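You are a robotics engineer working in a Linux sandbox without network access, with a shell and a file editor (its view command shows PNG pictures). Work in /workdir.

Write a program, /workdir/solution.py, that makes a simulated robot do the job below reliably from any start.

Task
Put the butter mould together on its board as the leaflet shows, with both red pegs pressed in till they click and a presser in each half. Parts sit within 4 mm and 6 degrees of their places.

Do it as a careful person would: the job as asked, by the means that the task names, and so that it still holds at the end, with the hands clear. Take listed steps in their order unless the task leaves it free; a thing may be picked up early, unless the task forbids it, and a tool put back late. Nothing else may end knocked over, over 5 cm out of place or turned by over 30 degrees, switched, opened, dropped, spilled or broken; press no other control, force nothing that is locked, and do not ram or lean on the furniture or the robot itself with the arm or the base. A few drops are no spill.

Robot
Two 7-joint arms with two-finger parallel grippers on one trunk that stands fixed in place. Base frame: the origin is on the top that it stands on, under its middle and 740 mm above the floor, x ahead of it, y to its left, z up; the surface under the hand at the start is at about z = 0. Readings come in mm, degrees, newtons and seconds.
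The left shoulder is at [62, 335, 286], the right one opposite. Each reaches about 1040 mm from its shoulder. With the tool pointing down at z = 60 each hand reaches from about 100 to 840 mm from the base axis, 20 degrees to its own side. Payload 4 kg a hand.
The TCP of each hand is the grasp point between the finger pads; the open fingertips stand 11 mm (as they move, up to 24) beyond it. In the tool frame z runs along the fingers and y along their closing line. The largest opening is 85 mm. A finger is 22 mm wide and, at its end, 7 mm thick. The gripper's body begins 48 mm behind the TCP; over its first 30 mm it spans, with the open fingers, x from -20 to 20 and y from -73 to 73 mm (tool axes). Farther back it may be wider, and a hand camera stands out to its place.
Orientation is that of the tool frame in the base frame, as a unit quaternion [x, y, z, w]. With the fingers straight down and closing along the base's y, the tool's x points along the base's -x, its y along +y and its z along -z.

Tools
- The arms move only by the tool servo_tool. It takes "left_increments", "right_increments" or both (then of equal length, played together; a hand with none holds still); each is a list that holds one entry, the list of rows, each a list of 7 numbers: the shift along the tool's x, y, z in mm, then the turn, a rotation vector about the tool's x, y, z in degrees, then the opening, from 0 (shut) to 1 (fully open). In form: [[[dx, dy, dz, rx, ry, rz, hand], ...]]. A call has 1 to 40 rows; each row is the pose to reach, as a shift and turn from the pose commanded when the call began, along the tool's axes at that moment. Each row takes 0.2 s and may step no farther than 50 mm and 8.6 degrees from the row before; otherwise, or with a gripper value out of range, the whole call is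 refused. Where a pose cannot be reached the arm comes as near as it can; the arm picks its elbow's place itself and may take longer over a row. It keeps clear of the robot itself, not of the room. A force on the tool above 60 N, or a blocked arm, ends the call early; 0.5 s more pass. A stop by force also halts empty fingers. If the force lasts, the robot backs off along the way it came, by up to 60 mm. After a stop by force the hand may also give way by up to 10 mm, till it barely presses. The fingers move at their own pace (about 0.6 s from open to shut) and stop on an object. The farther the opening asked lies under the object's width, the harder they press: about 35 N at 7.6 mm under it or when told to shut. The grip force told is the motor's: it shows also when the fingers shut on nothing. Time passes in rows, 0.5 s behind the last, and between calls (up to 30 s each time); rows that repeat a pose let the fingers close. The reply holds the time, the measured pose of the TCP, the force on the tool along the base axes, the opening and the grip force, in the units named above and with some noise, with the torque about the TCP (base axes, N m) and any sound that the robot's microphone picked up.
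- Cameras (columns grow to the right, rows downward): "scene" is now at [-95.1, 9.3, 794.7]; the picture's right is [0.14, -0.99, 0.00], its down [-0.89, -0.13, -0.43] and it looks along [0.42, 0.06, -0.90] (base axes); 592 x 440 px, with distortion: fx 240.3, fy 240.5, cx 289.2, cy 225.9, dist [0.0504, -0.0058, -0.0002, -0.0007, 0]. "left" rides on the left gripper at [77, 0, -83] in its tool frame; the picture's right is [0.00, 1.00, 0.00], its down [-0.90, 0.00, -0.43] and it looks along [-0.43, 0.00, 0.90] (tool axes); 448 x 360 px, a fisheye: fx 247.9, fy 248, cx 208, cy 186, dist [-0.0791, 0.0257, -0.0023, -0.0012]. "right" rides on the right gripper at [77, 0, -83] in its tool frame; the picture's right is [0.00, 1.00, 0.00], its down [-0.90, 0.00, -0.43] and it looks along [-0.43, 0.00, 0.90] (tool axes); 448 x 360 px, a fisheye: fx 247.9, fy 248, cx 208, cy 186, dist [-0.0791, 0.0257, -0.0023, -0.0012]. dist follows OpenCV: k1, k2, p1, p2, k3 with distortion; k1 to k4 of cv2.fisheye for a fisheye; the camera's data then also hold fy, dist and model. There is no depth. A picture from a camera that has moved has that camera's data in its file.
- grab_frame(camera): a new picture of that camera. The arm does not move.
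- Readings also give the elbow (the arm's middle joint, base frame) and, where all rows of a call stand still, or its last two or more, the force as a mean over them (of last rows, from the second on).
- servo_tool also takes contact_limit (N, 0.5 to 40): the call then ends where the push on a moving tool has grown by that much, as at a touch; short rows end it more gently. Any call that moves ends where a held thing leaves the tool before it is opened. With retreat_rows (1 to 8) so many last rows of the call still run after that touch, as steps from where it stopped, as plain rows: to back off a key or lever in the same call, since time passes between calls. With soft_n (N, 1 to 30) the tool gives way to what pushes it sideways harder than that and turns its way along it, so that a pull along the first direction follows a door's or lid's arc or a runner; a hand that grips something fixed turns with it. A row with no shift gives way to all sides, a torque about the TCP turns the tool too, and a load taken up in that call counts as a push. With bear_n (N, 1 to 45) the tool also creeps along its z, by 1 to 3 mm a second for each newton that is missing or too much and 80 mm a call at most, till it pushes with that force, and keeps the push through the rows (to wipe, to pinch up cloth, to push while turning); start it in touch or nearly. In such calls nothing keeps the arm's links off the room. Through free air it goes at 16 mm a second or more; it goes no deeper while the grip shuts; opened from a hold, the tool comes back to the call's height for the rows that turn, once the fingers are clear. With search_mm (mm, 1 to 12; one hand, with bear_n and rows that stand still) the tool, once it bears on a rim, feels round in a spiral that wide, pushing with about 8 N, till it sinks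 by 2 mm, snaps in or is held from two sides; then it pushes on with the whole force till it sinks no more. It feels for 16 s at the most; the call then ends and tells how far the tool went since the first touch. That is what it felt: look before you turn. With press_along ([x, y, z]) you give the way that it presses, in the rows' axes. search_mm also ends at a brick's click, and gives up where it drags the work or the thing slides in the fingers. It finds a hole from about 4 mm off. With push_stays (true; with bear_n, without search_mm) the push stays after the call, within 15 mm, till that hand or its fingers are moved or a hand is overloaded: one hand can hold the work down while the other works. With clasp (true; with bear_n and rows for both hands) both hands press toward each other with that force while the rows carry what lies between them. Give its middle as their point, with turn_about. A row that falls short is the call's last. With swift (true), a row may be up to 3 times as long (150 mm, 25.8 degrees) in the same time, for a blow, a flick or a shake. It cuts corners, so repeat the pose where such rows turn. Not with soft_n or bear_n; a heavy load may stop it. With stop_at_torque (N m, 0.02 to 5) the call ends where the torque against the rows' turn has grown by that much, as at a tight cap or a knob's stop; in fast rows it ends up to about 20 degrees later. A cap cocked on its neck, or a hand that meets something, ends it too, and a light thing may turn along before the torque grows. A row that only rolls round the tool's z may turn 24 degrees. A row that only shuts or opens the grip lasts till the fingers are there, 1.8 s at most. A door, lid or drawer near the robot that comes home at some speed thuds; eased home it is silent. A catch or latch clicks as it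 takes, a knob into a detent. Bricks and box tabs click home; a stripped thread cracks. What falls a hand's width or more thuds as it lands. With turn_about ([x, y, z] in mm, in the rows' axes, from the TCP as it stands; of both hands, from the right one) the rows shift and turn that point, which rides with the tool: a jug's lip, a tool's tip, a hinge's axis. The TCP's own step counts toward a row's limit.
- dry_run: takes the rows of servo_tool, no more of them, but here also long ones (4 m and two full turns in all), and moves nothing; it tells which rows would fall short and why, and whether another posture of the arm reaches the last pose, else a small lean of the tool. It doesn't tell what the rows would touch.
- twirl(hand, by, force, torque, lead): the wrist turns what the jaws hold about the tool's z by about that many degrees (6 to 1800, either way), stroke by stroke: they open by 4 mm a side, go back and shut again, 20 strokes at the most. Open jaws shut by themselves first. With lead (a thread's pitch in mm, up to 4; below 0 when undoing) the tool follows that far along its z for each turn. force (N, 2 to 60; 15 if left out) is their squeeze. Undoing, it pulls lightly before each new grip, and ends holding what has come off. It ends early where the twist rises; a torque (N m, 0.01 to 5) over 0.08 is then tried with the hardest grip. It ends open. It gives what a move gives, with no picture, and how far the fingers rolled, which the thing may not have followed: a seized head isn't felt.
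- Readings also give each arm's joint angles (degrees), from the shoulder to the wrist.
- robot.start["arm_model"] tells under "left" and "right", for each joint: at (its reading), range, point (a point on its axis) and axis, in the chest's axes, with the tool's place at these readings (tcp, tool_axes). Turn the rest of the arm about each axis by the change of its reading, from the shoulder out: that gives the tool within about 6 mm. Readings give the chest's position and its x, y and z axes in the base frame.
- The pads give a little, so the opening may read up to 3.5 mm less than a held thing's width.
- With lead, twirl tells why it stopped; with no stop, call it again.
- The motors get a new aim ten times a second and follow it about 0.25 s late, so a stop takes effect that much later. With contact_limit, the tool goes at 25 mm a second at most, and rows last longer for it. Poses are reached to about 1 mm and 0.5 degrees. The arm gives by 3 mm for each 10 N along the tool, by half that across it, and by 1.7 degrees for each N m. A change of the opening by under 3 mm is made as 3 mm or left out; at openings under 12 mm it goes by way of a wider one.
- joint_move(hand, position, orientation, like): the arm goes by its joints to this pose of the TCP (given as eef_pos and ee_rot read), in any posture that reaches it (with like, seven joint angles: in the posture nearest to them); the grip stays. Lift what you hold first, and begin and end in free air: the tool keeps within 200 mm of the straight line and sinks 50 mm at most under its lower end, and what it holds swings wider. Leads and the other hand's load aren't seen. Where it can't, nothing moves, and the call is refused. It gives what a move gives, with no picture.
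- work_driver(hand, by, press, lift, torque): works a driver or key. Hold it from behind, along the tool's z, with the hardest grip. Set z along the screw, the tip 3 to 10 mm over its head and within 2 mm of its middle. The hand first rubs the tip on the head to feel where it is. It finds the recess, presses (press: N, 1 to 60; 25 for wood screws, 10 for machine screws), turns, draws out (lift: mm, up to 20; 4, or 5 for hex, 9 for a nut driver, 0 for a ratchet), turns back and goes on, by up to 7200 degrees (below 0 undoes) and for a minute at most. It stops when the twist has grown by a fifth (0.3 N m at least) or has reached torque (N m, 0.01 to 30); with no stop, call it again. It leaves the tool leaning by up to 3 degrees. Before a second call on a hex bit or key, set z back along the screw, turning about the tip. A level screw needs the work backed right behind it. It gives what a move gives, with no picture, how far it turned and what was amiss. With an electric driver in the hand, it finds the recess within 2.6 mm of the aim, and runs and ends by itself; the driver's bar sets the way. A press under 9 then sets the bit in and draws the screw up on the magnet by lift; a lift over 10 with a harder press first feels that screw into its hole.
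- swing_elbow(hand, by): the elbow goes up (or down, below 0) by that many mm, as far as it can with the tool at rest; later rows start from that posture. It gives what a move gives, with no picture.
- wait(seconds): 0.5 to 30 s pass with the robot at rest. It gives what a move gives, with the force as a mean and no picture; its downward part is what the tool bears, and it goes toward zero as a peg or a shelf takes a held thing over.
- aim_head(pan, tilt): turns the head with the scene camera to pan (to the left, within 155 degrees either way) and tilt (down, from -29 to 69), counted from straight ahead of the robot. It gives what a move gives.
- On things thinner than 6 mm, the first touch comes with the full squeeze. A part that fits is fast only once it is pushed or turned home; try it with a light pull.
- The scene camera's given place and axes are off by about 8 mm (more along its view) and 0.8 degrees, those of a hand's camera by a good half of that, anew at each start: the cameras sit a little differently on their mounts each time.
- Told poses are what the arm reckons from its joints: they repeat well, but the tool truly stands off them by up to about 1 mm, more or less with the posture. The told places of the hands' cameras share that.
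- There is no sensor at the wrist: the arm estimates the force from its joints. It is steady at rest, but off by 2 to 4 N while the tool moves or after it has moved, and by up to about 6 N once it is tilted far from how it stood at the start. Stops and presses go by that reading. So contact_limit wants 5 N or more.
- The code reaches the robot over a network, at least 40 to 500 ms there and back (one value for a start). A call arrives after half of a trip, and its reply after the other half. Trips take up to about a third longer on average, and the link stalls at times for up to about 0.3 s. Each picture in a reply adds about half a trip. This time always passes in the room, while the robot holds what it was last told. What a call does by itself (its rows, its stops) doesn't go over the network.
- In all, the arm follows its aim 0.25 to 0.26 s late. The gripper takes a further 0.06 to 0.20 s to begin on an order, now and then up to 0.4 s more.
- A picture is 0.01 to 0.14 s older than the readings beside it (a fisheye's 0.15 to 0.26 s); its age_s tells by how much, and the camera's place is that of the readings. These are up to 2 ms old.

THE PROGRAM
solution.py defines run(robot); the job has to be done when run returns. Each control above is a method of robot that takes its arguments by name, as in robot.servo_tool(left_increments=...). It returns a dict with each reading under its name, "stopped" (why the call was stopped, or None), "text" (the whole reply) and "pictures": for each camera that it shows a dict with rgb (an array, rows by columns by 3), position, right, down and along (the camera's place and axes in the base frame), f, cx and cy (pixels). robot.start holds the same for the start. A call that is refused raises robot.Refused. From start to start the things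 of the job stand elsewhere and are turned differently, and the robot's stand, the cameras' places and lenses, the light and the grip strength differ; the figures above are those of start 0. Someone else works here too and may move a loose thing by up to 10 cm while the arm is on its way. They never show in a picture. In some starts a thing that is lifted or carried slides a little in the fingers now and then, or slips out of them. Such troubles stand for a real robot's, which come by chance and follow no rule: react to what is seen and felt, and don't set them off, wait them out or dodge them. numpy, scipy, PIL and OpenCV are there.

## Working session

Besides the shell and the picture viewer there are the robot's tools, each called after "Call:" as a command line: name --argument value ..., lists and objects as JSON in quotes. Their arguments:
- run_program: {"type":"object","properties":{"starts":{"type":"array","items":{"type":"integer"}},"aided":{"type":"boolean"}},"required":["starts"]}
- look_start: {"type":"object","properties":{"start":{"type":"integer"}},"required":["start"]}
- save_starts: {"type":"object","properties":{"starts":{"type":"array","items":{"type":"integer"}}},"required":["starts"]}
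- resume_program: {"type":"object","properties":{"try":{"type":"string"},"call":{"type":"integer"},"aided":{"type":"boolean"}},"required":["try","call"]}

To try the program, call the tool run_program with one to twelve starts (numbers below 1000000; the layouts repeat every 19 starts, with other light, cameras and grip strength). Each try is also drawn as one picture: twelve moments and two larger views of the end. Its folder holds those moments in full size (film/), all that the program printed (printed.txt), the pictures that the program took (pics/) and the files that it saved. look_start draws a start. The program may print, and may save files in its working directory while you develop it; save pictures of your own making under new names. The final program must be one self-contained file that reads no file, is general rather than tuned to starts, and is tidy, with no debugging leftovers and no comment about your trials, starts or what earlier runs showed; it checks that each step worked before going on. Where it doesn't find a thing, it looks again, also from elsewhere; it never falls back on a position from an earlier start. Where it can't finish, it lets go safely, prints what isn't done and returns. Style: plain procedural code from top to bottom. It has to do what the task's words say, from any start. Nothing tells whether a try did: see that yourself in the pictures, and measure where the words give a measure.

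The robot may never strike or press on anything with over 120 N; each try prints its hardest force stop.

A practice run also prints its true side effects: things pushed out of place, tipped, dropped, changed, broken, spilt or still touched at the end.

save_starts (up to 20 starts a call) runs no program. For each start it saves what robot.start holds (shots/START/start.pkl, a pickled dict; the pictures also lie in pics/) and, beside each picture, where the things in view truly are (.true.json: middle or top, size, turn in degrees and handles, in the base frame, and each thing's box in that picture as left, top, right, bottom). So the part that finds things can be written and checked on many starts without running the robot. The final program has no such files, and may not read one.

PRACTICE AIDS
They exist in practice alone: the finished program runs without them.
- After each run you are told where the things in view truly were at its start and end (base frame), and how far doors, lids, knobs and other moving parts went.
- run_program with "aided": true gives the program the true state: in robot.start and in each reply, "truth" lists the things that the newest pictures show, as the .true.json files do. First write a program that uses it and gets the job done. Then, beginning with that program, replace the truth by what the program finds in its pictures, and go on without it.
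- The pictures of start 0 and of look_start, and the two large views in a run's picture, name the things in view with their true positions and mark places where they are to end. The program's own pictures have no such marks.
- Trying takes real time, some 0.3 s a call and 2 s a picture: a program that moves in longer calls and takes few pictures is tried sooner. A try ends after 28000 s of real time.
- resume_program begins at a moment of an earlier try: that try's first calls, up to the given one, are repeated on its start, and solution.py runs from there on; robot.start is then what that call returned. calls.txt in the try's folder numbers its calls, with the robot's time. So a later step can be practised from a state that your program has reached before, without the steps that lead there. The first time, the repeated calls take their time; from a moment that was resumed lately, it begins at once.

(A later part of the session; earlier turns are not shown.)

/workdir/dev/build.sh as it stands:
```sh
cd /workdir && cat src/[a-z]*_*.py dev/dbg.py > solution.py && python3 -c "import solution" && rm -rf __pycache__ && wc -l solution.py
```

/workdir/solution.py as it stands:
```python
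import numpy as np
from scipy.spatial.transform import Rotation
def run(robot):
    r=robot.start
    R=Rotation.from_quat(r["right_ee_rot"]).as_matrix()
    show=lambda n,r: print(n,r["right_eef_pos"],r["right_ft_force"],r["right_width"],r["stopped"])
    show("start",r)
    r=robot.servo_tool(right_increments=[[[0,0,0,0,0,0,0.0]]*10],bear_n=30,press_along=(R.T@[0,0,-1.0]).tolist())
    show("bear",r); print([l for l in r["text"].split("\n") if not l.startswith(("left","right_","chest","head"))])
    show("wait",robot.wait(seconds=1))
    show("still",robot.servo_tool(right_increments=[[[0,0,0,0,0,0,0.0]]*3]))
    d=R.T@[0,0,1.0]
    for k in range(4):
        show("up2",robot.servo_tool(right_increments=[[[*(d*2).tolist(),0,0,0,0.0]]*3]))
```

View /workdir/dev/m.png

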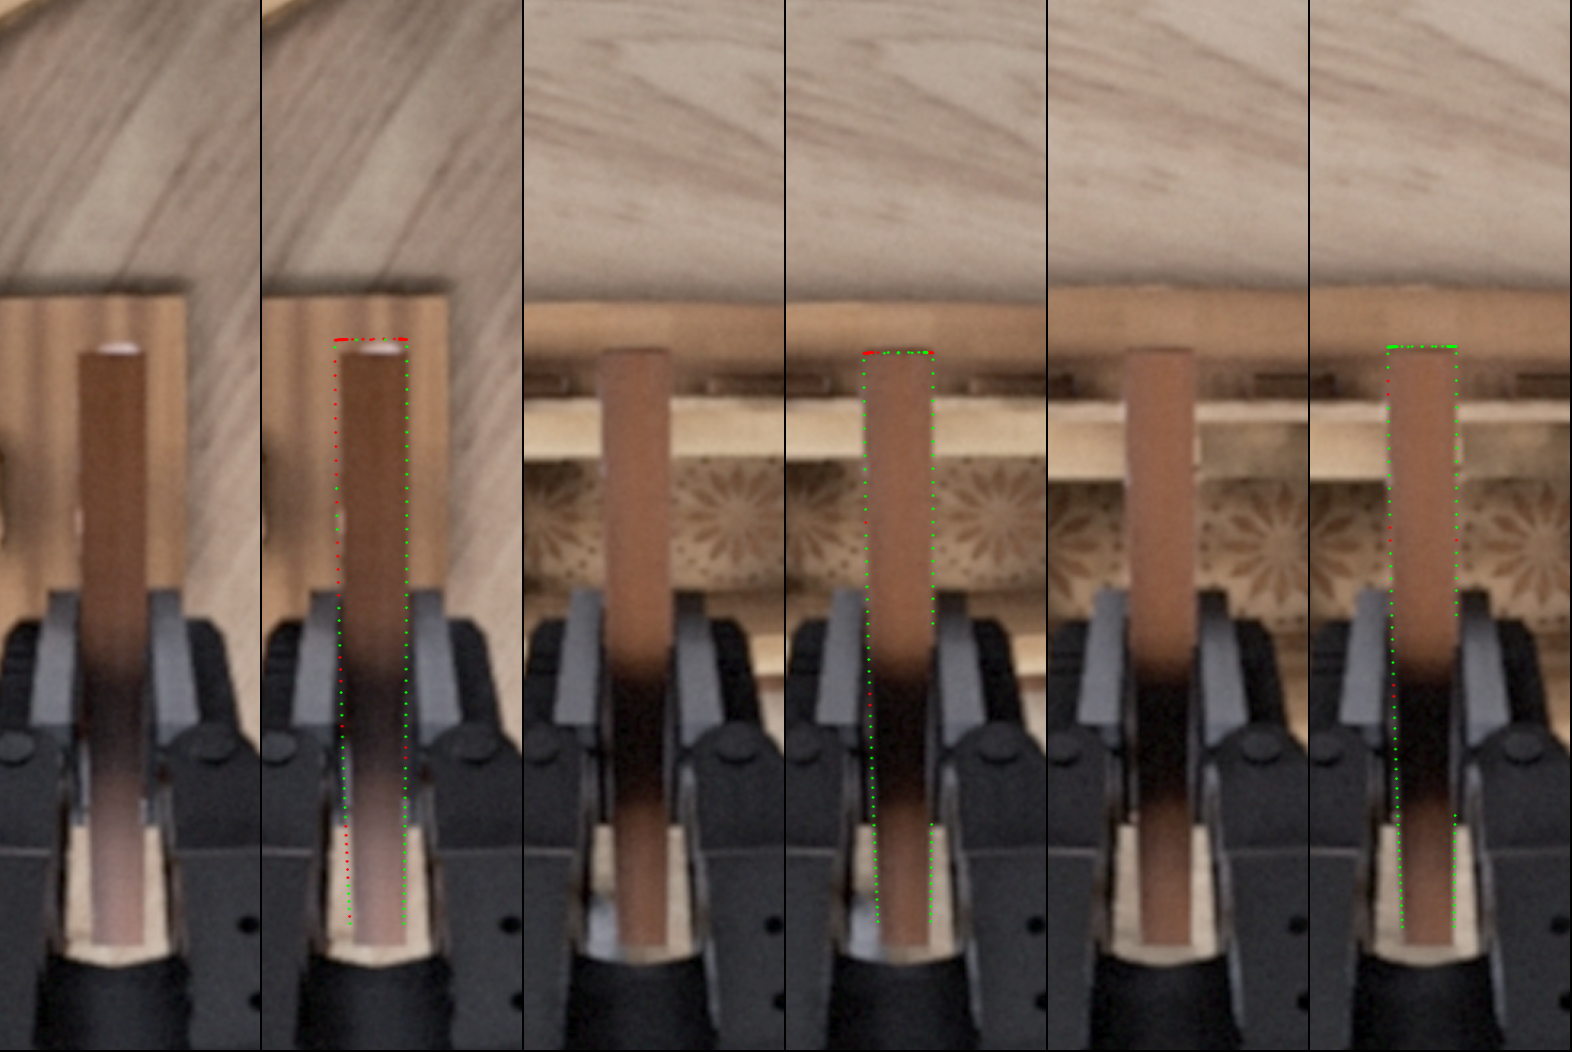

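```bash
cd /workdir && sh dev/build.sh && wc -l src/*.py && cat src/a_head.py src/b_shapes.py src/c_vision.py
```

```text
1578 solution.py
   66 src/a_head.py
  156 src/b_shapes.py
  175 src/c_vision.py
   76 src/d_table.py
  143 src/d_zfind.py
  207 src/e_arms.py
  153 src/f_motion.py
  207 src/g_survey.py
   94 src/h_plan.py
  213 src/i_work.py
   22 src/z_run.py
 1512 total
"""Puts the butter mould together on its board, in the leaflet's order.

Every part is found by fitting the edges of its shape to the cameras' pictures: before it is taken,
while it is held, over its place and after it is let go. Lengths are mm, angles degrees, and a pose
is a 4 x 4 matrix in the base frame.
"""
import re

import cv2
import numpy as np
from scipy.optimize import least_squares
from scipy.spatial import cKDTree
from scipy.spatial.transform import Rotation

HANDS = ("left", "right")
X, Y, Z = np.eye(3)
OPEN = 85.0  # the gripper's largest opening
SAFE_HEIGHT = 125.0  # over everything on the table but the leaflet


# ---------------------------------------------------------------- poses

def pose(position=(0, 0, 0), rotation=np.eye(3)):
    T = np.eye(4)
    T[:3, :3], T[:3, 3] = rotation, position
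    return T


def turn(axis, degrees):
    return pose(rotation=Rotation.from_rotvec(np.asarray(axis, float) * degrees, degrees=True).as_matrix())


def flat(x, y, z=0.0, yaw=0.0):
    return pose((x, y, z)) @ turn(Z, yaw)


def inv(T):
    return pose(-T[:3, :3].T @ T[:3, 3], T[:3, :3].T)


def apply(T, points):
    return np.asarray(points, float) @ T[:3, :3].T + T[:3, 3]


def twist(T):
    """The shift and the rotation vector of a pose, as six numbers."""
    return np.r_[T[:3, 3], Rotation.from_matrix(T[:3, :3]).as_rotvec(degrees=True)]


def untwist(six):
    return pose(six[:3]) @ turn(six[3:6], 1.0)


def gap(A, B):
    """The distance and the angle between two poses."""
    six = twist(inv(A) @ B)
    return np.linalg.norm(six[:3]), np.linalg.norm(six[3:])


def yaw_of(T):
    return np.degrees(np.arctan2(T[1, 0], T[0, 0]))


def unit(v):
    return v / (np.linalg.norm(v, axis=-1, keepdims=True) + 1e-12)


# ---------------------------------------------------------------- shapes
# An edge is (from, to, normal of one face, normal of the other, is a crease). A solid is a box
# (low corner, high corner) or an upright cylinder (x, y, radius, bottom, top).

def slab_edges(profile, half):
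    """A profile in x and z (anticlockwise), drawn out along y."""
    corners = [np.array([x, 0.0, z]) for x, z in profile]
    normals = [unit(np.cross(b - a, Y)) * -1 for a, b in zip(corners, corners[1:] + corners[:1])]
    edges = []
    for i, a in enumerate(corners):
        b = corners[(i + 1) % len(corners)]
        edges.append((a - half * Y, a + half * Y, normals[i - 1], normals[i], True))
        edges += [(a + s * half * Y, b + s * half * Y, normals[i], s * Y, True) for s in (-1, 1)]
    return edges


def box_edges(length, width, bottom, top):
    h = length / 2
    return slab_edges([(-h, bottom), (h, bottom), (h, top), (-h, top)], width / 2)


def turned_edges(profile, x=0.0, sides=24):
    """A profile in radius and z (the solid on its left), turned about an upright axis."""
    angles = np.arange(sides + 1) * 2 * np.pi / sides
    spokes = np.column_stack([np.cos(angles), np.sin(angles), 0 * angles])
    middles = unit(spokes[:-1] + spokes[1:])
    steps = np.diff(np.array(profile, float), axis=0)
    edges = []
    for k in range(sides):
        normals = [[unit(dz * middles[j] - dr * Z) for dr, dz in steps] for j in (k - 1, k)]
        ring = [[x * X + r * spokes[j] + z * Z for r, z in profile] for j in (k, k + 1)]
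        for i, (dr, dz) in enumerate(steps):
            if abs(dz) > 3:
                edges.append((ring[0][i], ring[0][i + 1], normals[0][i], normals[1][i], False))
            if i and normals[1][i - 1] @ normals[1][i] < 0.95:
                edges.append((ring[0][i], ring[1][i], normals[1][i - 1], normals[1][i], True))
    return edges


def hole_edges(x, radius, z):
    return turned_edges([(radius + 1, z), (radius, z), (radius - 1, z - 1)], x, 16)


def notched(length, height, notches, depth, bevel):
    """The profile of a board with notches (middle, width) in its lower edge, and its boxes in x and z."""
    profile, boxes, x = [(-length / 2, 0)], [(-length / 2, depth, length / 2, height)], -length / 2
    for middle, width in notches:
        a, b = middle - width / 2, middle + width / 2
        profile += [(a - bevel, 0), (a, bevel), (a, depth), (b, depth), (b, bevel), (b + bevel, 0)]
        boxes.append((x, 0, a, depth + 1))
        x = b
    boxes.append((x, 0, length / 2, depth + 1))
    return profile + [(length / 2, 0), (length / 2, height), (-length / 2, height)], boxes


def shape(edges, boxes, cylinders=(), wood=None, step=2.0):
    """Points along the edges and on the faces, with the solids that hide them."""
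    rows = []
    for a, b, n1, n2, crease in edges:
        count = max(1, int(np.linalg.norm(b - a) / step))
        rows += [np.r_[a + (b - a) * (k + 0.5) / count, unit(b - a), n1, n2, crease] for k in range(count)]
    rows = np.array(rows).reshape(-1, 13)
    boxes, cylinders = np.array(boxes, float).reshape(-1, 2, 3), np.array(cylinders, float).reshape(-1, 5)
    hulls = np.concatenate([boxes, np.array([[(x - r, y - r, z0), (x + r, y + r, z1)]
                                             for x, y, r, z0, z1 in cylinders]).reshape(-1, 2, 3)])
    low, high = hulls[:, 0].min(0), hulls[:, 1].max(0)
    tries = np.random.default_rng(0).uniform(low, high, (600, 3))
    within = [((tries > a + 1) & (tries < b - 1)).all(1) for a, b in boxes] \
        + [(np.hypot(*(tries[:, :2] - (x, y)).T) < r - 1) & (tries[:, 2] > z0 + 1) & (tries[:, 2] < z1 - 1)
           for x, y, r, z0, z1 in cylinders]
    return dict(body=tries[np.any(within, axis=0)][:40], points=rows[:, :3], along=rows[:, 3:6], n1=rows[:, 6:9], n2=rows[:, 9:12], crease=rows[:, 12] > 0,
                boxes=boxes, cylinders=cylinders, hulls=hulls, low=low, high=high, middle=(low + high) / 2,
                radius=np.linalg.norm(high - low) / 2, wood=wood)


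def block(length, width, bottom, top, x=0.0, y=0.0):
    return (x - length / 2, y - width / 2, bottom), (x + length / 2, y + width / 2, top)


def board_shape(length, thickness, height, notches, depth, wood, notches_up=False, extra=()):
    profile, boxes = notched(length, height, notches, depth, 2.2)
    if notches_up:
        profile = [(x, height - z) for x, z in profile[::-1]]
        boxes = [(x0, height - z1, x1, height - z0) for x0, z0, x1, z1 in boxes]
    return shape(slab_edges(profile, thickness / 2) + list(extra),
                 [((x0, -thickness / 2, z0), (x1, thickness / 2, z1)) for x0, z0, x1, z1 in boxes], wood=wood)


BOARD_TOP, PLATE_TOP, WALL_TOP = 20.0, 35.0, 76.0
END_X, SIDE_Y, HALF_X, PEG_SHAFT = 75.2, 32.0, 34.6, 67.5
TABLE = np.array([850.0, 1250.0])
SLOTS = [(-SIDE_Y, 12.8), (SIDE_Y, 12.8)]
CLEATS = [block(32, 8, 18, 27, x, y) for x in (-40, 40) for y in (-43, 43)] \
    + [block(9, 18, 18, 27, x, y) for x in (-106, 106) for y in (-SIDE_Y, SIDE_Y)]
CROCK = [(0, 0), (42, 0), (57, 30), (58, 65), (47, 95), (0, 105)]
SHAPES = {
    "board": shape(box_edges(240, 140, 0, BOARD_TOP) + hole_edges(-END_X, 4.8, BOARD_TOP)
                   + hole_edges(END_X, 4.8, BOARD_TOP), [block(240, 140, 0, BOARD_TOP)] + CLEATS,
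                   wood="pine", step=3.0),
    "plate": shape(box_edges(125, 51, 0, 15), [block(125, 51, 0, 15)], wood="light"),
    "side": board_shape(200, 12, 56, [(-END_X, 22.8), (0, 10.8), (END_X, 22.8)], 28.5, "light", notches_up=True),
    "end": board_shape(108, 22, 56, SLOTS, 28.5, "dark", extra=hole_edges(0, 6.3, 56)),
    "divider": board_shape(108, 10, 41, SLOTS, 13.5, "dark"),
    "peg": shape(turned_edges([(0, 0), (3, 0), (4, 2), (4, PEG_SHAFT), (7.5, PEG_SHAFT), (9, 69.3), (9, 85), (6, 88),
                               (0, 88)]),
                 [], [(0, 0, 4, 0, 70), (0, 0, 9, 68.5, 85), (0, 0, 6.5, 84, 88)], wood="red"),
    "presser": shape(box_edges(57, 50, 0, 12)
                     + turned_edges([(7, 12), (7, 47.6), (12, 50.2), (12, 62.6), (7, 68), (0, 68)]),
                     [block(57, 50, 0, 12)], [(0, 0, 7, 11, 68), (0, 0, 12, 50.2, 62.6)], wood="light"),
    "rack": shape(box_edges(140, 156, 0, 8), [block(140, 156, 0, 8)]
                  + [block(40, 6, 7, 20, 0, y + s * 9.5) for y in (-52, 0, 52) for s in (-1, 1)], wood="brown", step=3.0),
    "crock": shape(turned_edges(CROCK), [], [(0, 0, 50, 0, 95), (0, 0, 59, 25, 75), (0, 0, 14, 90, 119)], wood="glaze"),
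    "block": shape(box_edges(40, 90, 0, 46), [block(40, 90, 0, 46)], wood="brown"),
}
# The board's colour is judged on its rim, which the mould leaves bare.
SHAPES["board"]["body"] = np.random.default_rng(0).permutation(
    [(x, y, 16.0) for x in range(-110, 111, 20) for y in (-62, 62)] + [(x, y, 16.0) for x in (-113, 113) for y in range(-49, 50, 14)])


def finger_reach(width):
    """How far the fingertips stand beyond the TCP at this opening."""
    return 11.0 + 54.0 * (np.sqrt(1 - ((width / 2 - 5.1) / 57.15) ** 2) - 0.756)


def gripper_outline(width):
    """The gripper as its own camera sees it, a little too large."""
    tip, y = finger_reach(width), width / 2
    boxes = [((-34, -45, -150), (34, 45, -60))]
    for x, y0, y1, z0, z1 in ((12.5, y - 0.3, y + 9, tip - 39, tip + 1.5), (13, y + 3, y + 16, tip - 50, tip - 14),
                              (20, y + 1, y + 33, tip - 62, tip - 36), (21, min(y, 8), y + 36, -90, tip - 58)):
        boxes += [((-x, y0, z0), (x, y1, z1)), ((-x, -y1, z0), (x, -y0, z1))]
    return shape([], boxes)


def ray_entries(form, T, origin, rays, shrink=0.0):
    """How far along each ray it first enters the shape; infinite where it misses."""
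    o, d = apply(inv(T), origin), rays @ T[:3, :3]
    d = np.where(np.abs(d) < 1e-9, 1e-9, d)
    first = np.full(len(d), np.inf)
    to_middle = form["middle"] - o
    near = to_middle @ to_middle - (d @ to_middle) ** 2 < form["radius"] ** 2
    d, spans = d[near], []
    for low, high in form["boxes"]:
        a, b = (low + shrink - o) / d, (high - shrink - o) / d
        spans.append((np.minimum(a, b).max(1), np.maximum(a, b).min(1)))
    for x, y, radius, bottom, top in form["cylinders"]:
        c, flat_square = o[:2] - (x, y), (d[:, :2] ** 2).sum(1)
        middle = -(d[:, :2] @ c) / flat_square
        square = middle ** 2 - (c @ c - (radius - shrink) ** 2) / flat_square
        half = np.sign(square) * np.sqrt(np.abs(square))
        a, b = (bottom + shrink - o[2]) / d[:, 2], (top - shrink - o[2]) / d[:, 2]
        spans.append((np.maximum(middle - half, np.minimum(a, b)), np.minimum(middle + half, np.maximum(a, b))))
    first[near] = np.min([np.where((a < b) & (b > 0), a, np.inf) for a, b in spans], axis=0)
    return first


# ---------------------------------------------------------------- pictures

def told_pose(picture):
    axes = np.column_stack([picture["right"], picture["down"], picture["along"]])
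    return pose(picture["position"], Rotation.from_matrix(axes).as_matrix())


def make_view(picture, told, mount, balls, hiders):
    """A picture with its camera's data. mount is how far the camera sits off its told pose;
    balls are the arms, and hiders are posed shapes that may stand in the view."""
    rgb = np.asarray(picture["rgb"])[..., :3].astype(np.float32)
    view = dict(told=told, T=told @ untwist(mount), hiders=hiders, fisheye=picture.get("model") == "fisheye",
                focal=np.array([picture["f"], picture.get("fy", picture["f"])]),
                centre=np.array([picture["cx"], picture["cy"]]), dist=np.array(picture.get("dist", np.zeros(5))),
                signal=rgb @ np.float32([[1 / 3, 1.6, 0], [1 / 3, -1.6, 1.6], [1 / 3, 0, -1.6]]),
                tint=np.log(cv2.GaussianBlur(rgb, (0, 0), 0.8) + 8) @ np.float32([[1 / 3, 1, 0], [1 / 3, -1, 1], [1 / 3, 0, -1]]))
    pixels = pixel_grid(view)
    view["rays"] = rays_of(view, pixels)
    free = (pixels > 3).all(2) & (pixels < pixels[-1, -1] - 3).all(2)
    if view["fisheye"]:
        free &= np.linalg.norm((pixels - view["centre"]) / view["focal"], axis=2) < 0.95
    to_balls = balls[:, :3] - view["T"][:3, 3]
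    grazing = np.sqrt(np.maximum((to_balls ** 2).sum(1) - balls[:, 3] ** 2, 1))
    covered = (view["rays"][::4, ::4] @ to_balls.T > grazing).any(2)
    view["free"] = free & ~np.kron(covered, np.ones((4, 4), bool))[:len(free), :free.shape[1]]
    return view


def pixel_grid(view):
    return np.moveaxis(np.indices(view["tint"].shape[:2])[::-1], 0, 2).astype(float)


def lens(view, square):
    k = view["dist"]
    if view["fisheye"]:
        return 1 + square * (k[0] + square * (k[1] + square * (k[2] + square * k[3])))
    return 1 + square * (k[0] + square * k[1])


def project(view, points):
    c = (points - view["T"][:3, 3]) @ view["T"][:3, :3]
    side = np.hypot(c[..., 0], c[..., 1]) + 1e-9
    r = np.minimum(np.arctan2(side, c[..., 2]), 1.5)
    r = r if view["fisheye"] else np.tan(np.minimum(r, 1.1))
    return view["centre"] + view["focal"] * c[..., :2] * (r * lens(view, r * r) / side)[..., None]


def rays_of(view, pixels):
    n = (pixels - view["centre"]) / view["focal"]
    bent = np.linalg.norm(n, axis=-1) + 1e-9
    r = bent
    for _ in range(6):
        r = bent / lens(view, r * r)
    r = r if view["fisheye"] else np.arctan(r)
    return np.concatenate([n * (np.sin(r) / bent)[..., None], np.cos(r)[..., None]], -1) @ view["T"][:3, :3].T


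def on_level(view, rays, z=0.0):
    origin = view["T"][:3, 3]
    return origin + rays * ((z - origin[2]) / np.minimum(rays[..., 2], -1e-3))[..., None]


def lookup(image, pixels):
    """The image's values at the nearest pixels; outside it, those of its border."""
    columns, rows = np.moveaxis((pixels + 0.5).astype(int), -1, 0)
    return image[rows.clip(0, image.shape[0] - 1), columns.clip(0, image.shape[1] - 1)]


def sample(image, pixels, interpolation=cv2.INTER_LINEAR):
    """The image at these pixels, which have two leading axes."""
    return cv2.remap(image, np.ascontiguousarray(pixels, np.float32), None, interpolation,
                     borderMode=cv2.BORDER_REPLICATE)


def unhidden(view, points, solids):
    origin = view["T"][:3, 3]
    reach = np.linalg.norm(points - origin, axis=1)
    rays = (points - origin) / reach[:, None]
    seen = lookup(view["free"], project(view, points))
    for form, T in solids + view["hiders"]:
        seen[seen] = ray_entries(form, T, origin, rays[seen], 0.4) > reach[seen] - 0.3
    return seen


def visible_edges(view, pieces, T, others):
    """The edge points of rigidly joined pieces (shape, pose in T) that a view shows, in T's frame."""
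    eye = apply(inv(T), view["T"][:3, 3])
    points, along, outline = [], [], []
    for form, P in pieces:
        to_eye = apply(inv(P), eye) - form["points"]
        a, b = (to_eye * form["n1"]).sum(1) > 0, (to_eye * form["n2"]).sum(1) > 0
        keep = (a != b) | (a & form["crease"])
        points.append(apply(P, form["points"][keep]))
        along.append(form["along"][keep] @ P[:3, :3].T)
        outline.append((a != b)[keep])
    points, along, outline = np.vstack(points), np.vstack(along), np.concatenate(outline)
    world = apply(T, points)
    seen = unhidden(view, world, [(form, T @ P) for form, P in pieces] + others)
    points, along, outline, world = points[seen], along[seen], outline[seen], world[seen]
    pixels = project(view, world)
    tangent = project(view, world + along @ T[:3, :3].T) - pixels
    weight = np.minimum(2 * np.linalg.norm(tangent, axis=1), 2.5) / 2.5 * np.where(outline, 1.0, 0.5)
    tangent = unit(tangent)
    normal = tangent[:, ::-1] * (1, -1)
    crowded = np.zeros(len(points), bool)
    if len(points):
        i, j = cKDTree(pixels).query_pairs(4.0, output_type="ndarray").T
        apart = np.abs(((pixels[i] - pixels[j]) * normal[i]).sum(1))
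        close = (np.abs((normal[i] * normal[j]).sum(1)) > 0.95) & (apart > 0.7) & (apart < 3.0)
        crowded[i[close]] = crowded[j[close]] = True
    return dict(points=points, pixels=pixels, normal=normal, weight=weight, crowded=crowded)


def pixel_motion(view, T, points):
    """How the pixels of T's points move with a small twist in T's own frame: (point, 2, 6)."""
    moved = np.stack([points] + [apply(untwist(0.1 * six), points) for six in np.eye(6)])
    pixels = project(view, apply(T, moved))
    return np.moveaxis(pixels[1:] - pixels[0], 0, 2) / 0.1


def edge_profiles(view, pixels, normal, span):
    """The contrast across each edge point, every half pixel out to the span on both sides."""
    steps = np.arange(-span - 1, span + 1.1, 0.5)
    line = pixels[:, None] + steps[:, None] * normal[:, None]
    aside = (normal[:, ::-1] * (1, -1))[:, None]
    colours = sum(sample(view["signal"], line + s * aside, cv2.INTER_CUBIC) for s in (-1.2, 0, 1.2)) / 3
    slope = (colours[:, 4:] - colours[:, :-4] + colours[:, 3:-1] - colours[:, 1:-3]) / 3
    return steps[2:-2], np.linalg.norm(slope, axis=2) / (colours[..., 0].mean(1, keepdims=True) + 25)


def nearest_edges(view, edges, reach):
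    """For each edge point the offset to the likeliest edge in the picture, and how clear that is."""
    steps, contrast = edge_profiles(view, edges["pixels"], edges["normal"], np.ceil(2 * reach + 1))
    before, here, after = contrast[:, :-2], contrast[:, 1:-1], contrast[:, 2:]
    merit = np.where((here > before) & (here >= after), here, 0) * np.exp(-0.5 * (steps[1:-1] / reach) ** 2)
    pick = (np.arange(len(merit)), merit.argmax(1))
    before, here, after = before[pick], here[pick], after[pick]
    offset = steps[1:-1][pick[1]] + 0.25 * (before - after) / np.minimum(before + after - 2 * here, -1e-9)
    found = merit[pick] > 0
    return np.where(found, offset, 9.0), np.where(found, here ** 2 / (here ** 2 + 0.035 ** 2), 0)


def fit_pose(pieces, T, views, others, slack, prior=None, axes=np.eye(3), reaches=(3, 2, 1.5, 1, 1)):
    """Moves rigid pieces till their edges lie on those of the pictures.

    slack is how far (three shifts, three turns about the pieces' middle, along axes) the pose may lie
    off the prior. Gives the pose and its quality: the mean of the share of all visible edges that are
    confirmed and of that share among the edges of the direction that is confirmed least.
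    """
    prior = T if prior is None else prior
    pivot = pose(apply(pieces[0][1], pieces[0][0]["middle"]), prior[:3, :3].T @ axes)
    pieces = [(form, inv(pivot) @ P) for form, P in pieces]
    T, prior, stiffness = T @ pivot, prior @ pivot, 1 / np.maximum(slack, 1e-3) ** 2
    for reach in reaches:
        table = [np.zeros((0, 10))]
        for view in views:
            edges = visible_edges(view, pieces, T, others)
            if len(edges["points"]) > 4:
                motion = np.einsum("ni,nij->nj", edges["normal"], pixel_motion(view, T, edges["points"]))
                table.append(np.column_stack([motion, *nearest_edges(view, edges, reach), edges["weight"], edges["crowded"]]))
        table = np.vstack(table)
        motion, (offset, clear, weight, crowded) = table[:, :6], table[:, 6:].T
        weight = weight * (1 - 0.85 * crowded)
        step, drift = np.zeros(6), twist(inv(prior) @ T)
        for _ in range(4):
            trust = weight * clear / (1 + ((offset - motion @ step) / (0.6 * reach)) ** 2) ** 2
            step = np.linalg.solve((motion.T * trust) @ motion + np.diag(stiffness), motion.T @ (trust * offset) - stiffness * drift)
        T = T @ untwist(step)
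    confirmed = weight * clear * (np.abs(offset - motion @ step) < 1.2 + crowded)
    shifts = unit(motion[:, :3] @ T[:2, :3].T)
    sizes, ways = np.linalg.eigh((shifts.T * weight) @ shifts)
    shifts = shifts @ ways / np.sqrt(sizes + 0.015 * sizes.sum() + 0.3)
    least = np.linalg.eigvalsh((shifts.T * confirmed) @ shifts)[0]
    return untwist(twist(T @ inv(pivot))), (confirmed.sum() + least * weight.sum()) / (2 * weight.sum() + 1.5)
```

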